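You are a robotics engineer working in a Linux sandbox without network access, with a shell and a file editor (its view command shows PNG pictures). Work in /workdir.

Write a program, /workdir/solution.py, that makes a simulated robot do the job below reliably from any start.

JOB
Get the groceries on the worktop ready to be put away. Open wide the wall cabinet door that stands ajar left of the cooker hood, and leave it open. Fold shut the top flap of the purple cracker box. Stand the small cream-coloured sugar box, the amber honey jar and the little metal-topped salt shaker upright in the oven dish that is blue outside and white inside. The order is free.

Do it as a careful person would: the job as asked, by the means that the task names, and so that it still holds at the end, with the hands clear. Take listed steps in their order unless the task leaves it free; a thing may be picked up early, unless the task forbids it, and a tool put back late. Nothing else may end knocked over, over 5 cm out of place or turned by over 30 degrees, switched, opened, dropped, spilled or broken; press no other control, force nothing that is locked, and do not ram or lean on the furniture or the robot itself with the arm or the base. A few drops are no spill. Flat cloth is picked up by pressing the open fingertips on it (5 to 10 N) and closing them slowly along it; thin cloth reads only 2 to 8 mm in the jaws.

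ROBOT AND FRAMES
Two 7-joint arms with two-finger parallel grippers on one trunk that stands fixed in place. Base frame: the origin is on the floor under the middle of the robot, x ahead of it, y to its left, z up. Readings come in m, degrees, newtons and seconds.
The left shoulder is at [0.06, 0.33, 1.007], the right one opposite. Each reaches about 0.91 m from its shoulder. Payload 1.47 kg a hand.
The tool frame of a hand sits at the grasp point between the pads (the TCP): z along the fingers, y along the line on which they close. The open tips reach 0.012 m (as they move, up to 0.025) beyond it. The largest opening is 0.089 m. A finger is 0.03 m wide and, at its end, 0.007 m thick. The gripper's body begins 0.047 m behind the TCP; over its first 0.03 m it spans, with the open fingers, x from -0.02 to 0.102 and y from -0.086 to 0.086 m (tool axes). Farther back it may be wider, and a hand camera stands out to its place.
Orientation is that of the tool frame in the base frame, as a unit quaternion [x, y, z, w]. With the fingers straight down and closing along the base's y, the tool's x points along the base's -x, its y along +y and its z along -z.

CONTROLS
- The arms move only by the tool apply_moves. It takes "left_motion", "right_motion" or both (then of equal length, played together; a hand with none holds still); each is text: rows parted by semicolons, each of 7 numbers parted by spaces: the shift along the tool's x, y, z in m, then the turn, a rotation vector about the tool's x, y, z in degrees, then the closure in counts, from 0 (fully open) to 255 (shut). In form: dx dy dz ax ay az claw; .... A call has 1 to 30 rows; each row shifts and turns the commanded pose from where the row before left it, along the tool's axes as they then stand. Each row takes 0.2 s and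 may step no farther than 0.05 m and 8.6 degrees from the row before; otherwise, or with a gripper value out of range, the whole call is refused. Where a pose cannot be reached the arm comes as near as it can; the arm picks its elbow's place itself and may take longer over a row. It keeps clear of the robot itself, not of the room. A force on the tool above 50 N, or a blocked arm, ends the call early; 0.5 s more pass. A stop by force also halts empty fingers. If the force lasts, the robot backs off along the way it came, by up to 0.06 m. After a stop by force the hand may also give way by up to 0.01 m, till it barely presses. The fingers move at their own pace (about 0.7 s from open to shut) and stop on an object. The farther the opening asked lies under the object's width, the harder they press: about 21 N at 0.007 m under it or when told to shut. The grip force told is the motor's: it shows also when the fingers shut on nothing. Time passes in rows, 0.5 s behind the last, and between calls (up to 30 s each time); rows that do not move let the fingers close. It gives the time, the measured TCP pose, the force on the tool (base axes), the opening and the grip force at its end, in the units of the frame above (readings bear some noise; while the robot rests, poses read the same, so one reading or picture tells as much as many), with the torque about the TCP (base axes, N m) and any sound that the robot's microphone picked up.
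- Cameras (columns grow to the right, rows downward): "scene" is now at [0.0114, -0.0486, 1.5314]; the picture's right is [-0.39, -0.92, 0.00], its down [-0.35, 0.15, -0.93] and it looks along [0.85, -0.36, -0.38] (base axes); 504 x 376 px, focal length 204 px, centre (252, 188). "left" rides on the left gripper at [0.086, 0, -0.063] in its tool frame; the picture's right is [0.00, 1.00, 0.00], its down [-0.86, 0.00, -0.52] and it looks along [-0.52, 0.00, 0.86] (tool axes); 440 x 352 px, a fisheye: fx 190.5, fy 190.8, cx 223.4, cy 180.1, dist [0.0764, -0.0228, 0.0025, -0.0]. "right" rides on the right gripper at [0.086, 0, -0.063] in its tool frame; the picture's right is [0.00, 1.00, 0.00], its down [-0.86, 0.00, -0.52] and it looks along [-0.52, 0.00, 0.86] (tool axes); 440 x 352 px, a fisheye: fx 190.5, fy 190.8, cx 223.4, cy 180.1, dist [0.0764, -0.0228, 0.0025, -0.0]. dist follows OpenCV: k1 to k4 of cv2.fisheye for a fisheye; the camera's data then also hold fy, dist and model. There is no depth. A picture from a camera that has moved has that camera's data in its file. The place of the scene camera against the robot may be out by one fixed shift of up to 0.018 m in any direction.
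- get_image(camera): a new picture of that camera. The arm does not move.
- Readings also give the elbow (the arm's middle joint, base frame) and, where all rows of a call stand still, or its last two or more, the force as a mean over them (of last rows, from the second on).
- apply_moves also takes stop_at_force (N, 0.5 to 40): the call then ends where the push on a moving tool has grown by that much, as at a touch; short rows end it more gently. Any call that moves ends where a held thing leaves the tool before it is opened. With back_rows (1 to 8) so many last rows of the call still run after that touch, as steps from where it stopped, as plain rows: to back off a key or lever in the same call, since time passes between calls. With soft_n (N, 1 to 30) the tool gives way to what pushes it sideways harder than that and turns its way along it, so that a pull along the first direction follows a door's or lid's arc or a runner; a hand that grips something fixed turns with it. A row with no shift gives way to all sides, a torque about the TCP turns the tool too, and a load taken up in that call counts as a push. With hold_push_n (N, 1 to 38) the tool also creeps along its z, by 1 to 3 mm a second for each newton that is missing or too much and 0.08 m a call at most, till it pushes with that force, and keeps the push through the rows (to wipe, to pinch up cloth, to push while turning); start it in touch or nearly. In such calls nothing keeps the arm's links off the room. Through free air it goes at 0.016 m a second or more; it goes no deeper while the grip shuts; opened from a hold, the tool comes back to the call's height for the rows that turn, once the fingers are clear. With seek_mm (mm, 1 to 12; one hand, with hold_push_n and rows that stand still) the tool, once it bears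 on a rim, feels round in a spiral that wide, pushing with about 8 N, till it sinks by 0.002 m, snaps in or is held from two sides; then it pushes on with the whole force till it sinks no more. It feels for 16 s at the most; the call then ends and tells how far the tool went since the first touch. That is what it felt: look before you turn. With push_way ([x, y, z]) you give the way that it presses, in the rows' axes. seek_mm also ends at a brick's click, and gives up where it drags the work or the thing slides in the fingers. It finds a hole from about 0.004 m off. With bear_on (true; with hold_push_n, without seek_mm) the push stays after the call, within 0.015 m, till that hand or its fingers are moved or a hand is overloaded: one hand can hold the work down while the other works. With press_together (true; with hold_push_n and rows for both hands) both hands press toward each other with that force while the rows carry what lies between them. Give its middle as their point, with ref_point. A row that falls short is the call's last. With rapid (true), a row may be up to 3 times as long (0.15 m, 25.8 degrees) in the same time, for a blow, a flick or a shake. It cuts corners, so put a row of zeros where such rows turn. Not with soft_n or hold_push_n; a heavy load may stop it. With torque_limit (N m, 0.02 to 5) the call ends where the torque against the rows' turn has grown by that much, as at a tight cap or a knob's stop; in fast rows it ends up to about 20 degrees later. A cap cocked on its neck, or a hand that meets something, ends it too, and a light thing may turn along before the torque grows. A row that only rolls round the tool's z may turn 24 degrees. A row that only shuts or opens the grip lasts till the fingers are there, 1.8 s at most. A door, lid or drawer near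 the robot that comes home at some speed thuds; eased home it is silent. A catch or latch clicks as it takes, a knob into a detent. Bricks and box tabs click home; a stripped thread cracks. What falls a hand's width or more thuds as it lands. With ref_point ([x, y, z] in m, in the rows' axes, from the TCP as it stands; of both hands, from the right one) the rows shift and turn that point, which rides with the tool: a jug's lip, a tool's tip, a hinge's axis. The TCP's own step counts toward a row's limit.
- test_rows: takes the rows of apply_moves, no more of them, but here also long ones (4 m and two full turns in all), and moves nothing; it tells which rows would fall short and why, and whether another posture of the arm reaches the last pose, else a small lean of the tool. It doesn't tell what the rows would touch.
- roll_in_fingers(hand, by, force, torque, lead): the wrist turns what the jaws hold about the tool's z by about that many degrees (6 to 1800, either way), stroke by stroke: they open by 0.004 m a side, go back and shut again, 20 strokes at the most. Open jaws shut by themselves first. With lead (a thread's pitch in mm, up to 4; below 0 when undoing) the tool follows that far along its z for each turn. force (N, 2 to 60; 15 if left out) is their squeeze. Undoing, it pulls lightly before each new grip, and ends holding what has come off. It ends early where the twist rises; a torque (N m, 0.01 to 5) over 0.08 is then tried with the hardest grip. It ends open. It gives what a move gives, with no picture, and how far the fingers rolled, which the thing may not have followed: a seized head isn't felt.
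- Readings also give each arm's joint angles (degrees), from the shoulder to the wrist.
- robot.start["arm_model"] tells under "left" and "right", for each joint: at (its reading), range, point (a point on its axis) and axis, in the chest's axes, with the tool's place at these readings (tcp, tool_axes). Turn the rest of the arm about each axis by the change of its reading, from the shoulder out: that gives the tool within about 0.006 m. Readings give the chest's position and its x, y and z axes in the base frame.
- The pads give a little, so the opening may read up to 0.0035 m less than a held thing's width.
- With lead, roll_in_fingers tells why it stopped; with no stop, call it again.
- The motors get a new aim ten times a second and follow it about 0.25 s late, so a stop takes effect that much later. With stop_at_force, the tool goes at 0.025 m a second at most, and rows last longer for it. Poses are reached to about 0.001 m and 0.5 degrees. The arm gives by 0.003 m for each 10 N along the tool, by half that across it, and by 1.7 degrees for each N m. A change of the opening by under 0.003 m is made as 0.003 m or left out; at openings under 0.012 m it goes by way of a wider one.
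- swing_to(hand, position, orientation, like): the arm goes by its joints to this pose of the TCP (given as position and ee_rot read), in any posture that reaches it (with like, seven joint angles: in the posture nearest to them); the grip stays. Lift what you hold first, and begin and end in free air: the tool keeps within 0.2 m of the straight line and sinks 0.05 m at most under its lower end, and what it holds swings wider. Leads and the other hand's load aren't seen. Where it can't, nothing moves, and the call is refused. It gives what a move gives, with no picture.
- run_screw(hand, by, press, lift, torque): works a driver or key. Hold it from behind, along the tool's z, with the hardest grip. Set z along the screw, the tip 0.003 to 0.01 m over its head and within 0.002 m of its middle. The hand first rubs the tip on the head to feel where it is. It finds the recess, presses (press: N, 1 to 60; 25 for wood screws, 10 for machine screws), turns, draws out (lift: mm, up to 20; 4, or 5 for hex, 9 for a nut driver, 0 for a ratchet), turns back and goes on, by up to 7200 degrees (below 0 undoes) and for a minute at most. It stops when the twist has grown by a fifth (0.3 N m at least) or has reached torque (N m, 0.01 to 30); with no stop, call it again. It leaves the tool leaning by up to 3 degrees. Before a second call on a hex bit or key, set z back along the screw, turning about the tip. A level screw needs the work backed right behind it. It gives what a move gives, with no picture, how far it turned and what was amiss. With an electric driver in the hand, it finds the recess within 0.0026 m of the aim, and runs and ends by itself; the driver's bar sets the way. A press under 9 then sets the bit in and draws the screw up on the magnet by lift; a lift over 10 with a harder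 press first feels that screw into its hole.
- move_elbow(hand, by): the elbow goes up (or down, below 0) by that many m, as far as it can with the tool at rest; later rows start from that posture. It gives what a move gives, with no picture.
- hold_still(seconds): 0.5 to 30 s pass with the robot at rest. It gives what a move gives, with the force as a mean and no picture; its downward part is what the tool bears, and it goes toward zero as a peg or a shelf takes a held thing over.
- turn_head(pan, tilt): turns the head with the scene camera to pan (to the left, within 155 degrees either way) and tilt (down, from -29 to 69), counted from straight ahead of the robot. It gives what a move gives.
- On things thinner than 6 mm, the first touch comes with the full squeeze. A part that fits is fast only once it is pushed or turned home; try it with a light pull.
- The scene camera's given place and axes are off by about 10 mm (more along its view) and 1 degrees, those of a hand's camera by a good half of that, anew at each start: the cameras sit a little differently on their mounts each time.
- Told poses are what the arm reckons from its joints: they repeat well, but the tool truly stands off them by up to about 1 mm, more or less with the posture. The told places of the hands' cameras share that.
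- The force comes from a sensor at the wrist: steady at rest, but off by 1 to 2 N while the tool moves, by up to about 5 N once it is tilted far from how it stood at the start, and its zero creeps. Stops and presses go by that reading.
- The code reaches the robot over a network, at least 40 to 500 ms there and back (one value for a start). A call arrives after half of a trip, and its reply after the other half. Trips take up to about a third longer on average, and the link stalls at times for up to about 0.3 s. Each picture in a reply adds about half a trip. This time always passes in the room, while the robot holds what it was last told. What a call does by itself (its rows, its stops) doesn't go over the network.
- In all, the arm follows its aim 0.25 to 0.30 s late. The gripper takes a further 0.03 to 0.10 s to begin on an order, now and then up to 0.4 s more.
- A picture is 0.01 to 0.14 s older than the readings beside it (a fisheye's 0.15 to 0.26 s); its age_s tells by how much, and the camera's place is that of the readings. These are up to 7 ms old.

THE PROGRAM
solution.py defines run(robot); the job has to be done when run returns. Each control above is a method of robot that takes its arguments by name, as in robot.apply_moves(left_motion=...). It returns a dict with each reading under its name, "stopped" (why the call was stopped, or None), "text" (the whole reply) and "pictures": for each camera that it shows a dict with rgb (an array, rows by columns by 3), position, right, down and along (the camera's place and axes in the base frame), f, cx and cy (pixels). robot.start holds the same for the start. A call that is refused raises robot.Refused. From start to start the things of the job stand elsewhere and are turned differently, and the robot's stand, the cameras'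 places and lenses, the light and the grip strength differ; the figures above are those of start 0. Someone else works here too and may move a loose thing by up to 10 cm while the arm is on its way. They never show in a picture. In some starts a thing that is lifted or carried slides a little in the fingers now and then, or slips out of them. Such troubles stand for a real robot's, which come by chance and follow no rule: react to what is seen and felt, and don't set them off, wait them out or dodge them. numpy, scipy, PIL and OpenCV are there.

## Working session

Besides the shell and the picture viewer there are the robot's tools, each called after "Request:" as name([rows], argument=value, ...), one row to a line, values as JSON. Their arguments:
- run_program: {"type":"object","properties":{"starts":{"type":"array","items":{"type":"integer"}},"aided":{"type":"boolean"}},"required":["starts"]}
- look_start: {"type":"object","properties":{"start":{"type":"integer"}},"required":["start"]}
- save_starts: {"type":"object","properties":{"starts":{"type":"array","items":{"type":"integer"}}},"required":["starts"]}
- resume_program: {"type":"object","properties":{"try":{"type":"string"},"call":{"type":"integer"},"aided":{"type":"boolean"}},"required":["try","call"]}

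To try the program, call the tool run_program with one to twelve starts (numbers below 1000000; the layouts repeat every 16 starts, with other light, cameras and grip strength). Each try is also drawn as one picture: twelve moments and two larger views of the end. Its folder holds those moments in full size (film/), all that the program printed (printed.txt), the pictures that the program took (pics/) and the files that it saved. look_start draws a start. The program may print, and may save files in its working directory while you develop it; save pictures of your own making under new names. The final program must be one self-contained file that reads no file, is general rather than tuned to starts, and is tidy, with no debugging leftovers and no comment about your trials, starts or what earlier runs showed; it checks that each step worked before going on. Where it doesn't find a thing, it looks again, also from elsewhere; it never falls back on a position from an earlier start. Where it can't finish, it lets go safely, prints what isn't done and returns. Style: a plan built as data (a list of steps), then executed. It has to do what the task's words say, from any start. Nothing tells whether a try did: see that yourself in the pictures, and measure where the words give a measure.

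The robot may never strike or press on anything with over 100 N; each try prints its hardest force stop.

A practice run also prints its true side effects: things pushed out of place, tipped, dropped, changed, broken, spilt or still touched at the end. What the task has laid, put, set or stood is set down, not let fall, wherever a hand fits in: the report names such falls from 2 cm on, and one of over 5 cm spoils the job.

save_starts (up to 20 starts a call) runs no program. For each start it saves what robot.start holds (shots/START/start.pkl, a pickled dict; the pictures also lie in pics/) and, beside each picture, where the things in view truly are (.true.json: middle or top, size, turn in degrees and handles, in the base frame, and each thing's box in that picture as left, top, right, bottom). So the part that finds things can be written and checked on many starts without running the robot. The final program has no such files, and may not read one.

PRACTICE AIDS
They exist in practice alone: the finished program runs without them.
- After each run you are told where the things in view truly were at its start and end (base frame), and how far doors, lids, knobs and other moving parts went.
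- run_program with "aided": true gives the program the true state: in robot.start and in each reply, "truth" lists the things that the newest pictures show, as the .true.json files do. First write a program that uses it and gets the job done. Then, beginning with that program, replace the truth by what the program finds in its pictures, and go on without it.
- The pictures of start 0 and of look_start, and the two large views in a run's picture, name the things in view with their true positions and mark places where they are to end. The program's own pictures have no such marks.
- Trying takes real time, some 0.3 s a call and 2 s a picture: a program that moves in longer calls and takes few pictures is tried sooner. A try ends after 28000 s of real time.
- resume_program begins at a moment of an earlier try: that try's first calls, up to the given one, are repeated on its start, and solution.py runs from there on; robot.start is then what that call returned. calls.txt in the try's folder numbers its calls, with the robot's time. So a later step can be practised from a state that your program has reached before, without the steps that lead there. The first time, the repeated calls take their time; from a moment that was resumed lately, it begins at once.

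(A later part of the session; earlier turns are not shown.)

```bash
cd /workdir; cat dev/p2_arm.py; cat dev/p3_planning.py
```

```text
# ------------------------------------------------------------------------ arms

# Balls that enclose the right arm with all joints at zero: the joint that moves
# them last, their place from the shoulder and their radius.
ARM_BALLS = np.array([
    (1, 0, 0, 0.14, 0.070), (2, 0.01, 0, 0.22, 0.060), (2, 0.052, 0.01, 0.293, 0.060),
    (3, 0.052, -0.085, 0.293, 0.060), (3, 0.015, -0.075, 0.36, 0.052),
    (3, -0.025, -0.05, 0.42, 0.052), (3, -0.025, 0, 0.43, 0.050),
    (4, -0.025, 0, 0.49, 0.045), (4, -0.025, -0.05, 0.56, 0.042),
    (4, -0.025, -0.072, 0.635, 0.048), (4, -0.025, -0.01, 0.635, 0.046),
    (5, -0.03, 0.04, 0.635, 0.050), (5, -0.101, 0.01, 0.635, 0.054), (5, -0.101, 0, 0.69, 0.043)])
REACH = 0.640               # shoulder to wrist, a little short of a stretched arm
RELAXED = [0, -35, 0, 130, 0, 30, 0]


def fingertip(opening):
    """How far the fingertips stand out beyond the TCP."""
    return 0.025 - 0.013 * (opening / FULL_OPENING) ** 2.5


def hand_balls(opening):
    """Balls that enclose the gripper and its camera, in the tool frame."""
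    tip, pad = fingertip(opening), opening / 2
    balls = [(0, 0, -0.15, 0.041), (0.088, 0, -0.068, 0.026), (0.058, 0, -0.1, 0.016),
             (-0.042, 0, -0.105, 0.028), (0, 0, -0.069, 0.022)]
    for side in (-1, 1):
        balls += [(0, side * 0.022, -0.112, 0.038), (0, side * 0.035, -0.069, 0.022),
                  (0, side * (0.03 + 0.8 * pad), tip - 0.066, 0.02),
                  (0, side * (pad + 0.011), tip - 0.044, 0.015)]
        for x in (-0.01, 0, 0.01):
            balls += [(x, side * (pad + 0.003), tip - 0.005, 0.006),
                      (0.8 * x, side * (pad + 0.005), tip - 0.021, 0.008)]
    return np.array(balls)


class Arm:
    """One arm: its readings, its kinematics and its moves."""

    def __init__(self, robot, hand):
        self.robot, self.hand, self.reading, self.claw = robot, hand, robot.start, 0
        model = robot.start["arm_model"][hand]
        chest = shift(robot.start["chest position"])
        chest[:3, :3] = np.transpose(robot.start["chest axes"])
        self.points = apply(chest, np.array(model["point"]))
        self.axes = unit(np.array(model["axis"]) @ chest[:3, :3].T)
        self.rest, self.limits = np.radians(model["at"]), np.radians(model["range"]).T
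        tool = shift(model["tcp"])
        tool[:3, :3] = Rotation.from_matrix(np.transpose(model["tool_axes"])).as_matrix()
        self.tool, self.shoulder = chest @ tool, self.points[0]
        upright = np.linalg.inv(self.links(np.zeros((1, 7)))[0])
        mirror = [1, 1 if hand == "right" else -1, 1]
        self.balls = [(int(link), carried(upright[int(link)] @ shift(self.shoulder),
                                          np.array([[*np.multiply(place, mirror), radius]])))
                      for link, *place, radius in ARM_BALLS]

    def read(self, name):
        return np.array(self.reading[f"{self.hand}_{name}"])

    @property
    def pose(self):
        pose = shift(self.read("position"))
        pose[:3, :3] = Rotation.from_quat(self.read("ee_rot")).as_matrix()
        return pose

    @property
    def joints(self):
        return np.radians(self.read("joint angles"))

    @property
    def opening(self):
        return float(self.read("opening"))

    def links(self, joints):
        """How each link has moved from where it rests, for joints (n, 7)."""
        moves = turn(self.axes, np.degrees(joints - self.rest))
        moves[..., :3, 3] = self.points - np.einsum("njab,jb->nja", moves[..., :3, :3], self.points)
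        for joint in range(1, 7):
            moves[:, joint] = moves[:, joint - 1] @ moves[:, joint]
        return moves

    def _follow(self, joints, goals):
        """The least joint motion that brings the tool to nearby goals, as the arm does it."""
        for _ in range(3):
            links = self.links(joints)
            tool = links[:, 6] @ self.tool
            axes = np.einsum("njab,jb->nja", links[..., :3, :3], self.axes)
            points = np.einsum("njab,jb->nja", links[..., :3, :3], self.points) + where(links)
            jacobian = np.concatenate([np.cross(axes, where(tool)[:, None] - points), axes], -1)
            error = np.hstack([where(goals) - where(tool),
                               np.radians(turn_of(goals @ np.linalg.inv(tool)))])
            normal = np.swapaxes(jacobian, 1, 2) @ jacobian + 2e-5 * np.eye(6)
            change = (jacobian @ np.linalg.solve(normal, error[..., None]))[..., 0]
            joints = joints + change * 0.4 / np.maximum(np.abs(change).max(1, keepdims=True), 0.4)
        stretch = np.linalg.norm(points[:, 5] - self.shoulder, axis=-1)
        slack = np.minimum(joints - self.limits[0], self.limits[1] - joints).min(axis=1)
        return joints, (np.abs(error).max(axis=1) < 0.003) & (stretch < REACH) & (slack > 0.05)

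    def rehearse(self, waypoints, joints=None, stride=0.025):
        """Works out the postures along straight legs through stacks of waypoints.
        Returns them (steps, n, 7) and which of the n ways the arm can go."""
        waypoints = np.broadcast_arrays(*[pose.reshape(-1, 4, 4) for pose in waypoints])
        joints = np.broadcast_to(self.joints if joints is None else joints, (len(waypoints[0]), 7))
        postures, able = [], True
        for start, end in zip([self.links(joints)[:, 6] @ self.tool, *waypoints], waypoints):
            for goals in leg(start, end, stride, 300 * stride):
                joints, reached = self._follow(joints, goals)
                postures.append(joints)
                able = able & reached
        return np.array(postures), able

    def gaps(self, postures, on_tool, solids):
        """The clearance of the arm, and of the balls on its tool, in each posture."""
        links = self.links(postures.reshape(-1, 7))
        balls = [carried(links[:, link], ball) for link, ball in self.balls]
        balls.append(carried(links[:, 6] @ self.tool, on_tool))
        return clearance(np.concatenate(balls, axis=1), solids).reshape(postures.shape[:-1])

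    def _send(self, rows, **options):
        text = "; ".join(" ".join(f"{value:.5f}" for value in row) + f" {self.claw}" for row in rows)
        self.reading = self.robot.apply_moves(**{f"{self.hand}_motion": text}, **options)
        return self.reading["stopped"]

    def move(self, *waypoints, stride=0.03, feel=None):
        """Goes straight through the waypoints, a stride per row. With feel, it stops
        at a push of that many newtons and tells whether there was one."""
        poses = [self.pose]
        for waypoint in waypoints:
            poses += leg(poses[-1], waypoint, stride, min(8, max(1.5, 230 * stride)))
        steps = np.linalg.inv(poses[:-1]) @ poses[1:]
        rows = np.hstack([where(steps), turn_of(steps)])
        options = {"stop_at_force": feel} if feel else {}
        for part in np.array_split(rows, -(-len(rows) // 30)):
            if stopped := self._send(part, **options):
                if feel and "force" in stopped:
                    return True
                raise Setback(f"the {self.hand} arm was stopped: {stopped}")
        if np.linalg.norm(where(self.pose) - where(poses[-1])) > 0.012:
            raise Setback(f"the {self.hand} arm fell short of its goal")
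        return False

    def relax(self):
        """Brings the elbow back up over the line from the shoulder to the hand."""
        self.reading = self.robot.swing_to(
            hand=self.hand, position=self.read("position").tolist(),
            orientation=self.read("ee_rot").tolist(), like=RELAXED)

    def grip(self, opening):
        self.claw = int(np.clip(round(255 * (1 - opening / FULL_OPENING)), 0, 255))
        self._send(np.zeros((1, 6)))


# -------------------------------------------------------------------- planning

LEAST_GAP, EASY_GAP = 0.006, 0.035
STAND_OFF = 0.09            # from where a grasp is looked at and approached
RELEASE = 0.018             # how much wider than a thing the fingers open to let it go
OVER_RIM = 0.085            # height above the worktop at which a thing enters the dish


def find_route(arm, goal, on_tool, solids, start=None, joints=None):
    """The shortest way to the goal that keeps well clear of the solids, or None."""
    start = arm.pose if start is None else start

    def detours(pose):
        inward = unit((arm.shoulder - where(pose)) * [1, 1, 0])
        return shift(np.array([0 * Z, 0.04 * Z, 0.09 * Z, 0.15 * Z, -0.09 * pose[:3, 2],
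                               0.08 * Z + 0.12 * inward, 0.19 * Z + 0.08 * inward,
                               -0.07 * Z + 0.06 * inward])) @ pose

    first, last = detours(start), detours(goal)
    choices = [grid([0], [0]), grid(range(len(first)), range(len(last)))]
    for (i, j), wanted in zip(choices, (EASY_GAP, LEAST_GAP)):
        ways = np.stack(np.broadcast_arrays(start, first[i], last[j], goal))
        postures, able = arm.rehearse(ways[1:], joints)
        gaps = arm.gaps(postures, on_tool, solids)
        at_start = arm.gaps(np.atleast_2d(arm.joints if joints is None else joints),
                            on_tool, solids)[0]
        able &= gaps.min(axis=0) >= (wanted if len(i) == 1 else min(wanted, at_start - 0.001))
        if able.any():
            tools = where(arm.links(postures.reshape(-1, 7))[:, 6] @ arm.tool)
            strides = np.linalg.norm(np.diff(tools.reshape(*gaps.shape, 3), axis=0), axis=-1)
            crowding = np.maximum(1 - gaps[1:] / EASY_GAP, 0) ** 2
            cost = (strides * (1 + 40 * crowding)).sum(axis=0)
            way = ways[:, np.argmin(np.where(able, cost, np.inf))]
            return [pose for pose, before in zip(way[1:], way) if not np.allclose(pose, before)]
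    return None


def grasps(name):
    """The tool poses, in a thing's own frame, that hold it well, and their tilts."""
    length, _, height, radius = SHAPES[name]
    if radius:
        heading, tilt = grid(np.arange(0, 360, 15), (20, 35, 45, 55, 65))
        top, short = 0.85 * radius, 0.004
    else:
        heading, tilt = grid((0, 180), (-15, 0, 10, 20, 30, 40, 50, 60, 70))
        top, short = length / 2, 0.012 * np.clip(tilt / 30, -1, 1)
    sin, cos = np.abs(np.sin(np.radians(tilt))), np.cos(np.radians(tilt))
    depth = np.minimum((0.042 - (top - np.abs(short)) * sin) / cos, 0.036)
    return turn(Z, heading) @ tool_pose(vector(-short, 0, height / 2 - depth), 0, tilt), tilt


def elbow_room(name, spots, others, farness):
    """For each spot in the dish, the gap that is left between the thing there, the
    walls and the things still to come, which go no farther from the arm than it."""
    def claim(thing):
        return max(SHAPES[thing][0] / 2, SHAPES[thing][1] / 2 + 0.012)

    def to_walls(thing):
        return (DISH_ROOM - np.abs(spots) - [SHAPES[thing][0] / 2, 0.8 * claim(thing)]).min(axis=1)

    def between(a, b):
        return apart - claim(a) - claim(b)

    apart = np.linalg.norm(spots[:, None] - spots, axis=-1)
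    nearer = farness[None] < farness[:, None] + 0.02
    fits = [np.where(nearer, np.minimum(between(name, other), to_walls(other)), -1)
            for other in others]
    if len(others) == 2:
        both = np.minimum(fits[0][:, :, None], fits[1][:, None, :])
        return np.minimum(both, between(*others)).max(axis=(1, 2))
    return fits[0].max(axis=1) if others else np.ones(len(spots))


def in_dish(kitchen, name):
    """Whether the thing stands upright on the dish's floor."""
    pose = np.linalg.inv(kitchen.things[DISH]) @ kitchen.things[name]
    return pose[2, 2] > 0.98 and bool(np.all(np.abs(where(pose)[:2]) < DISH_ROOM))


def places_in_dish(arm, kitchen, name, grasp):
    """Poses for a thing in the dish, and the gap that each leaves."""
    dish = kitchen.things[DISH]
    spots = np.column_stack(grid(np.linspace(-0.09, 0.09, 13), np.linspace(-0.06, 0.06, 9)))
    centres = apply(dish, np.column_stack([spots, np.zeros(len(spots))]))
    outward = (centres - arm.shoulder) * [1, 1, 0]
    to_come = [other for other in GROCERIES
               if other != name and other in kitchen.things and not in_dish(kitchen, other)]
    room = elbow_room(name, spots, to_come, np.linalg.norm(outward, axis=1))
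    spot, aside = grid(range(len(spots)), np.arange(-45, 46, 15))
    yaw = heading_of(outward[spot]) + aside - heading_of(np.cross(Z, grasp[:3, 1]))
    poses = standing(name, centres[spot, 0], centres[spot, 1], yaw, DISH_FLOOR)
    outline = apply(np.linalg.inv(dish) @ poses, skin(name)[:, :3])
    to_walls = (DISH_ROOM - np.abs(outline[..., :2])).min(axis=(1, 2))
    gap = np.minimum(to_walls, room[spot] + 0.004)
    return poses, np.where(to_walls > 0, gap, -1) - np.abs(aside) * 5e-5


def places_on_worktop(arm, kitchen, name, grasp):
    """Poses within easy reach, for a thing that cannot go to the dish in one grasp."""
    front = kitchen.cabinet @ shift([CABINET_DEPTH - 0.55, 0, 0])
    centres = apply(front, vector(*grid(np.arange(0, 0.31, 0.05), np.arange(0.15, 0.6, 0.05)), 0))
    outward = (centres - arm.shoulder) * [1, 1, 0]
    yaw = heading_of(outward) - heading_of(np.cross(Z, grasp[:3, 1]))
    gap = Solid(kitchen.things[DISH], *SHAPES[DISH][:2], 9).distance(centres) - 0.08
    comfort = 0.03 - 0.1 * np.abs(np.linalg.norm(outward, axis=1) - 0.52)
    return standing(name, centres[:, 0], centres[:, 1], yaw), np.minimum(gap, comfort)


def above(place, name):
    """From where a thing is lowered to its place."""
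    return shift(Z * (WORKTOP + OVER_RIM + SHAPES[name][2] / 2 - place[..., 2, 3:])) @ place


def best_place(arm, kitchen, name, grasp, places, joints=None):
    """The best of the places that the hand can set a thing down at: its worth and pose."""
    poses, worth = places(arm, kitchen, name, grasp)
    solids = kitchen.solids(without=[name])
    hand = hand_balls(SHAPES[name][1] + RELEASE)
    worth = np.minimum(worth, clearance(carried(poses @ grasp, hand), solids))
    neighbours = [Solid(kitchen.things[other], *SHAPES[other]) for other in (*GROCERIES, CRACKERS)
                  if other != name and other in kitchen.things]
    if neighbours:
        worth = np.minimum(worth, clearance(carried(poses, skin(name)), neighbours))
    tools, hover = poses @ grasp, above(poses, name) @ grasp
    flange = where(hover) - 0.247 * hover[:, :3, 2] - arm.shoulder
    worth[np.linalg.norm(flange, axis=1) > REACH + 0.076] = -1
    for some in np.array_split(np.argsort(-worth)[:160], 4):
        some = some[worth[some] > LEAST_GAP]
        if len(some) == 0:
            break
        there, able = arm.rehearse([hover[some]], joints, stride=0.06)
        down, able_down = arm.rehearse([tools[some], tools[some] @ shift(-STAND_OFF * Z)], there[-1])
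        gaps = np.minimum(worth[some], arm.gaps(down, hand, solids).min(axis=0))
        gaps[~(able & able_down)] = -1
        if gaps.max() > LEAST_GAP:
            return gaps.max(), poses[some[np.argmax(gaps)]]
    return -1, None


@dataclass
class Transfer:
    """How a thing is to be taken, and among which places it is to be set down."""
    grasp: np.ndarray
    places: callable
    worth: float


def plan_transfer(arm, kitchen, name, places):
    """The best way to take a thing such that it can be set down too, or None."""
    holds, tilts = grasps(name)
    tools = kitchen.things[name] @ holds
    solids = kitchen.solids(without=[name])
    hand = hand_balls(FULL_OPENING)
    outward = unit((where(kitchen.things[name]) - arm.shoulder) * [1, 1, 0])
    aside = np.degrees(np.arccos(np.clip(np.cross(Z, tools[:, :3, 1]) @ outward, -1, 1)))
    usable = ((np.abs(tools[:, 2, 1]) < 0.14) & (aside < 150)
              & (clearance(carried(tools, hand), solids) > LEAST_GAP / 2))
    if not usable.any():
        return None
    holds, tilts, tools, aside = holds[usable], tilts[usable], tools[usable], aside[usable]
    there, able = arm.rehearse([tools @ shift(-STAND_OFF * Z)], stride=0.06)
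    onward, able_onward = arm.rehearse([tools, shift(0.05 * Z) @ tools], there[-1])
    gaps = arm.gaps(np.vstack([there[-1:], onward]), hand, solids[1:]).min(axis=0)
    gaps = np.minimum(gaps, arm.gaps(onward, hand, solids[:1]).min(axis=0) + 0.012)
    able &= able_onward & (gaps > LEAST_GAP)
    ease = np.where(able, np.minimum(gaps, EASY_GAP) - aside * 4e-5, -1)
    best = None
    for tilt in np.unique(tilts[able]):
        pick = np.argmax(np.where(tilts == tilt, ease, -2))
        gap, _ = best_place(arm, kitchen, name, holds[pick], places, onward[-1, pick])
        worth = min(ease[pick], gap) + 0.2 * (ease[pick] + min(gap, EASY_GAP)) - abs(tilt - 35) * 1e-4
        if gap > 0 and (best is None or worth > best.worth):
            best = Transfer(holds[pick], places, worth)
    return best
```

```bash
cd /workdir; cat dev/p5_steps_aided.py; cat dev/fake.py; cat dev/base.py | head -80; cat dev/tab.py; cat dev/mont.py
```

```text
# ----------------------------------------------------------------- aided steps
import pickle, time
np.set_printoptions(precision=4, suppress=True, linewidth=200)
DOOR = 'middle wall cabinet right door'
SURVEY = {
    "right": [((0.42, -0.52, 1.24), -12, 58), ((0.56, -0.33, 1.22), 0, 66), ((0.48, -0.14, 1.27), 28, 52)],
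    "left": [((0.36, 0.36, 1.28), -10, 52), ((0.42, 0.16, 1.29), -35, 58), ((0.50, 0.42, 1.28), -25, 62)],
}
DOOR_LOOKS = [((0.40, -0.22, 1.33), -15, 118), ((0.36, -0.38, 1.34), -15, 122), ((0.36, -0.55, 1.34), -10, 122)]

class Job:
    def __init__(self, robot):
        self.robot, self.kitchen = robot, Kitchen()
        self.arms = {h: Arm(robot, h) for h in ("left", "right")}
        self.record = []
        self.take_truth(robot.start)
        for h in ("left", "right", "scene"):
            self.record.append(dict(tag='start', cam=h, pic=robot.start['pictures'][h], truth=robot.start['truth'], tool=self.arms[h].pose if h != 'scene' else None, opening=0.089))

    def take_truth(self, reply):
        for t in reply["truth"]:
            n = t["name"]
            if n in SHAPES:
                old = self.kitchen.things.get(n)
                p = standing(n, *t["centre"][:2], t["yaw"] + (90 if n == CRACKERS else 0), t["foot_top_z"][0])
                if old is not None and np.linalg.norm(where(old) - where(p)) > 0.004 or t['tilt'] > 3:
                    print('   truth moved', n, where(old), '->', t['centre'], t['yaw'], 'tilt', t['tilt'])
                self.kitchen.things[n] = p
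            elif n == DOOR:
                self.kitchen.cabinet, self.kitchen.door_angle = shift(t["pivot"]), t["now"]
            elif n == "cracker box flap":
                self.kitchen.flap_angle = t["now"]

    def look(self, arm, tag):
        r = self.robot.get_image(camera=arm.hand)
        self.take_truth(r)
        self.record.append(dict(tag=tag, cam=arm.hand, pic=r['pictures'].get(arm.hand), truth=r['truth'], tool=arm.pose, opening=arm.opening))

    def go(self, arm, goal, on_tool=None, without=(), stride=0.035):
        on_tool = hand_balls(arm.opening) if on_tool is None else on_tool
        way = find_route(arm, goal, on_tool, self.kitchen.solids(without))
        if way is None:
            raise Setback("no clear way")
        arm.move(*way, stride=stride)

    def home(self, arm):
        self.go(arm, tool_pose([0.50, arm.shoulder[1], 1.26], 0, 58))
        q = arm.joints; t = arm.reading['t']; arm.relax(); print('  relax', np.degrees(q).round(), arm.read('joint angles'), arm.reading['t'] - t, arm.reading['stopped'])
        self.look(arm, 'home')

    def survey(self):
        for hand, side in (("right", -1), ("left", 1)):
            arm = self.arms[hand]
            arm.move(tool_pose([0.33, 0.33 * side, 1.24], 0, 0) @ turn(Z, 120 * side),
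                     tool_pose([0.36, 0.33 * side, 1.27], 0, 25) @ turn(Z, 50 * side), stride=0.04)
            for look in SURVEY[hand]:
                arm.move(tool_pose(*look), stride=0.04)
                self.look(arm, 'survey')
            if hand == 'right':
                for look in DOOR_LOOKS:
                    arm.move(tool_pose(*look), stride=0.04)
                    self.look(arm, 'door')
                arm.move(tool_pose([0.45, -0.36, 1.24], 0, 55))

    def fold(self):
        arm = self.arms["left"]
        arm.grip(0)
        def poses():
            box = self.kitchen.things[CRACKERS] @ shift([0.032, 0, 0.1055])
            hand = tool_pose([0, 0, 0], 0, 35) @ shift([0.015, 0, -0.025])
            return lambda a, up=0: box @ shift(0.046 * vector(-np.cos(np.radians(a)), 0, np.sin(np.radians(a))) + Z * up) @ hand
        self.go(arm, poses()(60, 0.09)); self.look(arm, 'flap')
        at = poses()
        arm.move(at(100, 0.04), at(100, 0.004), *[at(a, 0.004) for a in (80, 60, 40, 20, 8)], stride=0.006)
        print('flap touch', arm.move(at(0, -0.012), stride=0.0015, feel=4), where(arm.pose) - where(at(0)), arm.read('ft_force'))
        arm.move(at(0, 0.03), at(60, 0.09), stride=0.015); self.look(arm, 'flap shut')
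        self.go(arm, tool_pose([0.36, 0.33, 1.28], -20, 55)); self.look(arm, 'flap shut')

    def stand(self, name, transfer):
        arm, k = self.arms["right"], self.kitchen
        grasp = transfer.grasp
        for _ in range(4):
            before = k.things[name]
            self.go(arm, before @ grasp @ shift(-(STAND_OFF) * Z)); self.look(arm, 'pre ' + name)
            if np.linalg.norm(where(before) - where(k.things[name])) < 0.01:
                arm.move(before @ grasp @ shift(-0.045 * Z), stride=0.015); self.look(arm, 'near ' + name)
            if np.linalg.norm(where(before) - where(k.things[name])) < 0.01:
                break
            arm.move(before @ grasp @ shift(-STAND_OFF * Z))
            raise Setback('moved')
        tool = k.things[name] @ grasp
        if arm.move(tool, stride=0.005, feel=6): raise Setback('touch')
        self.look(arm, 'at ' + name)
        arm.grip(0); print('  grip', arm.opening, arm.read('grasp_force'), arm.read('ft_force'))
        self.look(arm, 'grip ' + name)
        arm.move(shift(0.02 * Z) @ tool, stride=0.007); print('  lifted', arm.opening, arm.read('ft_force'), arm.read('moment'))
        self.look(arm, 'lift ' + name)
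        held = np.vstack([hand_balls(arm.opening), carried(np.linalg.inv(grasp), skin(name))])
        for _ in range(3):
            dish = k.things[DISH]
            gap, place = best_place(arm, k, name, grasp, transfer.places)
            print('  place', gap, where(place))
            self.go(arm, above(place, name) @ grasp, held, [name], stride=0.018)
            print('  carried', arm.opening, arm.read('ft_force'), arm.read('moment'))
            self.look(arm, 'over ' + name)
            if np.linalg.norm(where(dish) - where(k.things[DISH])) < 0.005: break
        t = arm.move(shift(0.03 * Z) @ place @ grasp, stride=0.005, feel=5) or arm.move(shift(-0.012 * Z) @ place @ grasp, stride=0.002, feel=3.5)
        print('  down', t, where(arm.pose) - where(place @ grasp), arm.read('ft_force'))
        arm.grip(SHAPES[name][1] + RELEASE); print('  open', arm.opening)
        arm.move(arm.pose @ shift(-STAND_OFF * Z), stride=0.012)
        self.look(arm, 'after ' + name)
        arm.grip(FULL_OPENING)

    def door(self):
        arm, k = self.arms["right"], self.kitchen
        self.go(arm, tool_pose([0.40, -0.33, 1.33], 0, 118))
        arm.grip(0)
        def at(a, behind, z):
            return k.door(a) @ tool_pose([behind, 0.35, z], -90 + np.interp(a, [29, 100], [0, -30]), 135)
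        a0 = k.door_angle
        self.go(arm, at(a0, 0.07, -0.06)); self.look(arm, 'door near')
        arm.move(at(a0, 0.07, 0.015), stride=0.01)
        arm.move(*[at(a, 0.03, 0.015) for a in np.linspace(a0, 90, 12)], stride=0.005, feel=8)
        print('door', arm.move(*[at(a, 0.03, 0.015) for a in (95, 100, 105)], stride=0.002, feel=4), arm.read('ft_force'))
        arm.move(at(90, 0.06, 0.015), at(90, 0.06, -0.06), stride=0.015); self.look(arm, 'door open')
        for look in DOOR_LOOKS[1::-1]:
            self.go(arm, tool_pose(*look)); self.look(arm, 'door open')
        arm.grip(FULL_OPENING)
        self.home(arm)
        for look in SURVEY['right'][2:]:
            self.go(arm, tool_pose(*look)); self.look(arm, 'end')

def run(robot):
    job = Job(robot); k = job.kitchen; arm = job.arms['right']
    try:
        job.survey()
        job.fold()
        for _ in range(7):
            left = [n for n in GROCERIES if not in_dish(k, n)]
            job.home(arm)
            if not left: break
            for n in left:
                t0 = time.time(); tr = plan_transfer(arm, k, n, places_in_dish)
                print(n, 'plan %.1fs' % (time.time() - t0), tr and (round(tr.worth, 4), (k.things[n] @ tr.grasp)[:3, 2]))
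                if tr and (tr.worth > 0.012 or n == left[-1]): break
            try:
                job.stand(n, tr)
            except Setback as e:
                print('SETBACK', e, arm.reading['text'][-300:]); job.look(arm, 'setback')
                if 'moved' not in str(e):
                    job.robot.hold_still(seconds=2); job.look(arm, 'setback'); arm.grip(FULL_OPENING); job.look(arm, 'setback')
                    job.go(arm, tool_pose(*SURVEY['right'][1])); job.look(arm, 'setback')
                    if max(t.get('tilt', 0) for t in job.record[-1]['truth']) > 10: break
        job.door()
    finally:
        pickle.dump(job.record, open('record.pkl', 'wb'))
"""Kinematic stand-in for the robot, with true places, for trying the planner."""
import pickle, json, sys, numpy as np, os
sys.path.insert(0,'/workdir')
import solution as S
def layout(s):
    d={}
    for c in('scene','left','right'):
        for t in json.load(open(f'/workdir/shots/{s}/pics/000_{c}.true.json'))['things']: d[t['name']]=t
    return d
class Fake:
    class Refused(Exception): pass
    def __init__(s,things):
        s.start=pickle.load(open('/workdir/shots/0/start.pkl','rb')); s.T=things; s.start['truth']=list(things.values())
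        s.arm={h:S.Arm(s,h) for h in('left','right')}; s.q={h:a.rest[None].copy() for h,a in s.arm.items()}
        s.cmd={h:a.tool.copy() for h,a in s.arm.items()}; s.open={'left':0.089,'right':0.089}; s.held=None; s.t=0; s.mingap=1
    def reply(s,stopped=None):
        r={'stopped':stopped,'text':'','truth':list(s.T.values()),'pictures':{},'t':s.t}
        for h,a in s.arm.items():
            p=(a.links(s.q[h])[:,6]@a.tool)[0]
            r.update({h+'_position':p[:3,3],h+'_ee_rot':S.Rotation.from_matrix(p[:3,:3]).as_quat(),h+'_joint angles':np.degrees(s.q[h][0]),h+'_opening':s.open[h],h+'_grasp_force':0,h+'_ft_force':[0,0,0],h+'_moment':[0,0,0]})
        return r
    def get_image(s,camera): return s.reply()
    def swing_to(s,hand,position,orientation,like):
        q=np.radians(like)[None]
        for _ in range(5): q,ok=s.arm[hand]._follow(q,s.cmd[hand][None])
        s.q[hand]=q; return s.reply()
    def hold_still(s,seconds): return s.reply()
    def apply_moves(s,stop_at_force=None,**kw):
        (k,txt),=kw.items(); h=k.split('_')[0]; a=s.arm[h]
        rows=[list(map(float,r.split())) for r in txt.split(';')]; assert len(rows)<=30
        for r in rows:
            assert np.linalg.norm(r[:3])<=0.05 and np.linalg.norm(r[3:6])<=8.6
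            s.t+=0.2; new=s.cmd[h]@S.shift(r[:3])@S.turn(np.array(r[3:6]))
            q,ok=a._follow(s.q[h],new[None])
            if not ok[0]:
                S.REACH+=0.008; q,ok=a._follow(s.q[h],new[None]); S.REACH-=0.008
            if not ok[0]: print('   FAKE: falls short',np.degrees(q[0]).round()); return s.reply()
            s.q[h]=q; s.cmd[h]=new; w=0.089*(1-r[6]/255)
            if h=='right':
                if s.held is None and w<0.01:
                    for n in S.GROCERIES:
                        t=s.T[n]
                        if np.linalg.norm(np.array(t['centre'][:2])-new[:2,3])<0.02 and new[2,3]<t['foot_top_z'][1]:
                            s.held=(n,np.linalg.inv(new)@S.standing(n,*t['centre'][:2],t['yaw'],t['foot_top_z'][0]))
                if s.held:
                    n,g=s.held; p=new@g; hh=S.SHAPES[n][2]/2
                    s.T[n]=dict(s.T[n],centre=list(p[:3,3]),yaw=float(S.heading_of(p[:3,0])),foot_top_z=[p[2,3]-hh,p[2,3]+hh])
                    if w>S.SHAPES[n][1]: s.held=None
                    else:
                        w=S.SHAPES[n][1]; s.open[h]=w
                        if stop_at_force and p[2,3]-hh<S.DISH_FLOOR and (new[:3,:3]@r[:3])[2]<0: return s.reply('force')
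            s.open[h]=w
        return s.reply()
if __name__=='__main__':
    os.chdir('/tmp')
    for st in sys.argv[1:]:
        print('=====',st)
        try: S.run(Fake(layout(int(st))))
        except S.Setback as e: print('FAILED',e)
import numpy as np, cv2, json, pickle
from scipy.spatial.transform import Rotation as Rot
def unit(v):
    v=np.asarray(v,float); return v/np.linalg.norm(v,axis=-1,keepdims=True)
class Cam:
    def __init__(s,p):
        s.rgb=p.get('rgb'); s.pos=np.array(p['position'],float)
        R=np.column_stack([p['right'],p['down'],p['along']]); u,_,vt=np.linalg.svd(R); s.R=u@vt
        s.f=np.array([p['f'],p.get('fy',p['f'])]); s.c=np.array([p['cx'],p['cy']]); s.k=np.array(p['dist']) if p.get('model')=='fisheye' else None
    def project(s,P):
        X=(np.asarray(P,float)-s.pos)@s.R
        if s.k is None: return X[...,:2]/np.maximum(X[...,2:],1e-6)*s.f+s.c
        r=np.maximum(np.hypot(X[...,0],X[...,1]),1e-9); t=np.arctan2(r,X[...,2]); t2=t*t
        d=t*(1+t2*(s.k[0]+t2*(s.k[1]+t2*(s.k[2]+t2*s.k[3]))))
        return X[...,:2]*(d/r)[...,None]*s.f+s.c
def rotm(axis,ang):
    K=np.array([[0,-axis[2],axis[1]],[axis[2],0,-axis[0]],[-axis[1],axis[0],0]])
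    a=np.asarray(ang)[...,None,None]
    return np.eye(3)+np.sin(a)*K+(1-np.cos(a))*(K@K)
class Arm:
    def __init__(s,start,hand):
        m=start['arm_model'][hand]; C=np.array(start['chest axes']).T; o=np.array(start['chest position'])
        s.q0=np.radians(m['at']); s.lim=np.radians(m['range'])
        s.pt=np.array(m['point'])@C.T+o; s.ax=unit(np.array(m['axis'])@C.T)
        s.tcp=C@np.array(m['tcp'])+o; s.Rt=C@np.array(m['tool_axes']).T
    def frames(s,q):
        q=np.atleast_2d(q); R=np.tile(np.eye(3),(len(q),1,1)); t=np.zeros((len(q),3)); out=[]
        for j in range(7):
            Rj=rotm(s.ax[j],q[:,j]-s.q0[j])
            t=t+np.einsum('nij,nj->ni',R,s.pt[j]-Rj@s.pt[j]); R=R@Rj; out.append((R,t))
        return out
def _fk(s,q):
    F=s.frames(q); R,t=F[-1]
    p=R@s.tcp+t; Rt=R@s.Rt
    ax=np.stack([F[j][0]@s.ax[j] for j in range(7)],1); pt=np.stack([F[j][0]@s.pt[j]+F[j][1] for j in range(7)],1)
    J=np.concatenate([np.cross(ax,p[:,None]-pt),ax],2).transpose(0,2,1)
    return p,Rt,J
Arm.fk=_fk
def _ik(s,q,p,R,n=8,W=None):
    q=np.array(np.atleast_2d(q),float)
    for _ in range(n):
        p0,R0,J=s.fk(q)
        e=np.concatenate([p-p0,Rot.from_matrix(R@R0.transpose(0,2,1)).as_rotvec()],1)
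        Jw=J if W is None else J*W
        dq=(Jw.transpose(0,2,1)@np.linalg.solve(Jw@J.transpose(0,2,1)+1e-5*np.eye(6),e[...,None]))[...,0]
        q=np.clip(q+dq*np.minimum(1,0.4/np.maximum(np.abs(dq).max(1,keepdims=True),1e-9)),s.lim[:,0],s.lim[:,1])
    return q
Arm.ik=_ik
import pickle,json,glob,sys
import numpy as np
np.set_printoptions(precision=3,suppress=True)
T={}
starts=sorted(int(p.split('/')[1]) for p in glob.glob('shots/*'))
for s in starts:
    st=pickle.load(open(f'shots/{s}/start.pkl','rb'))
    p=st['pictures']['scene']
    print(s,p['position'],p['along'],p['f'],p['rgb'].shape,st.get('head pan, tilt'),[ (st['pictures'][h]['f'],st['pictures'][h]['cx'],st['pictures'][h]['rgb'].shape) for h in('left','right')], st['chest position'])
    d={}
    for c in('scene','left','right'):
        for t in json.load(open(f'shots/{s}/pics/000_{c}.true.json'))['things']:
            d[t['name']]=t
    T[s]=d
names=sorted({n for d in T.values() for n in d})
for n in names:
    print(n)
    for s in starts:
        if n in T[s]: print('  ',s,{k:v for k,v in T[s][n].items() if k not in('name','box','moves','shut_open','tilt')})
import sys
from PIL import Image, ImageDraw
def mont(paths,out,cols=2,scale=1.0,labels=None):
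    ims=[Image.open(p).convert('RGB') if isinstance(p,str) else p for p in paths]
    w=int(max(i.width for i in ims)*scale);h=int(max(i.height for i in ims)*scale)
    rows=(len(ims)+cols-1)//cols
    M=Image.new('RGB',(w*cols,h*rows))
    for k,i in enumerate(ims):
        j=i.resize((int(i.width*scale),int(i.height*scale)),Image.LANCZOS)
        if labels: ImageDraw.Draw(j).text((3,3),str(labels[k]),fill=(255,0,0))
        M.paste(j,((k%cols)*w,(k//cols)*h))
    M.save(out)
if __name__=='__main__':
    mont(sys.argv[4:],sys.argv[1],int(sys.argv[2]),float(sys.argv[3]),[p[-28:] for p in sys.argv[4:]])
```

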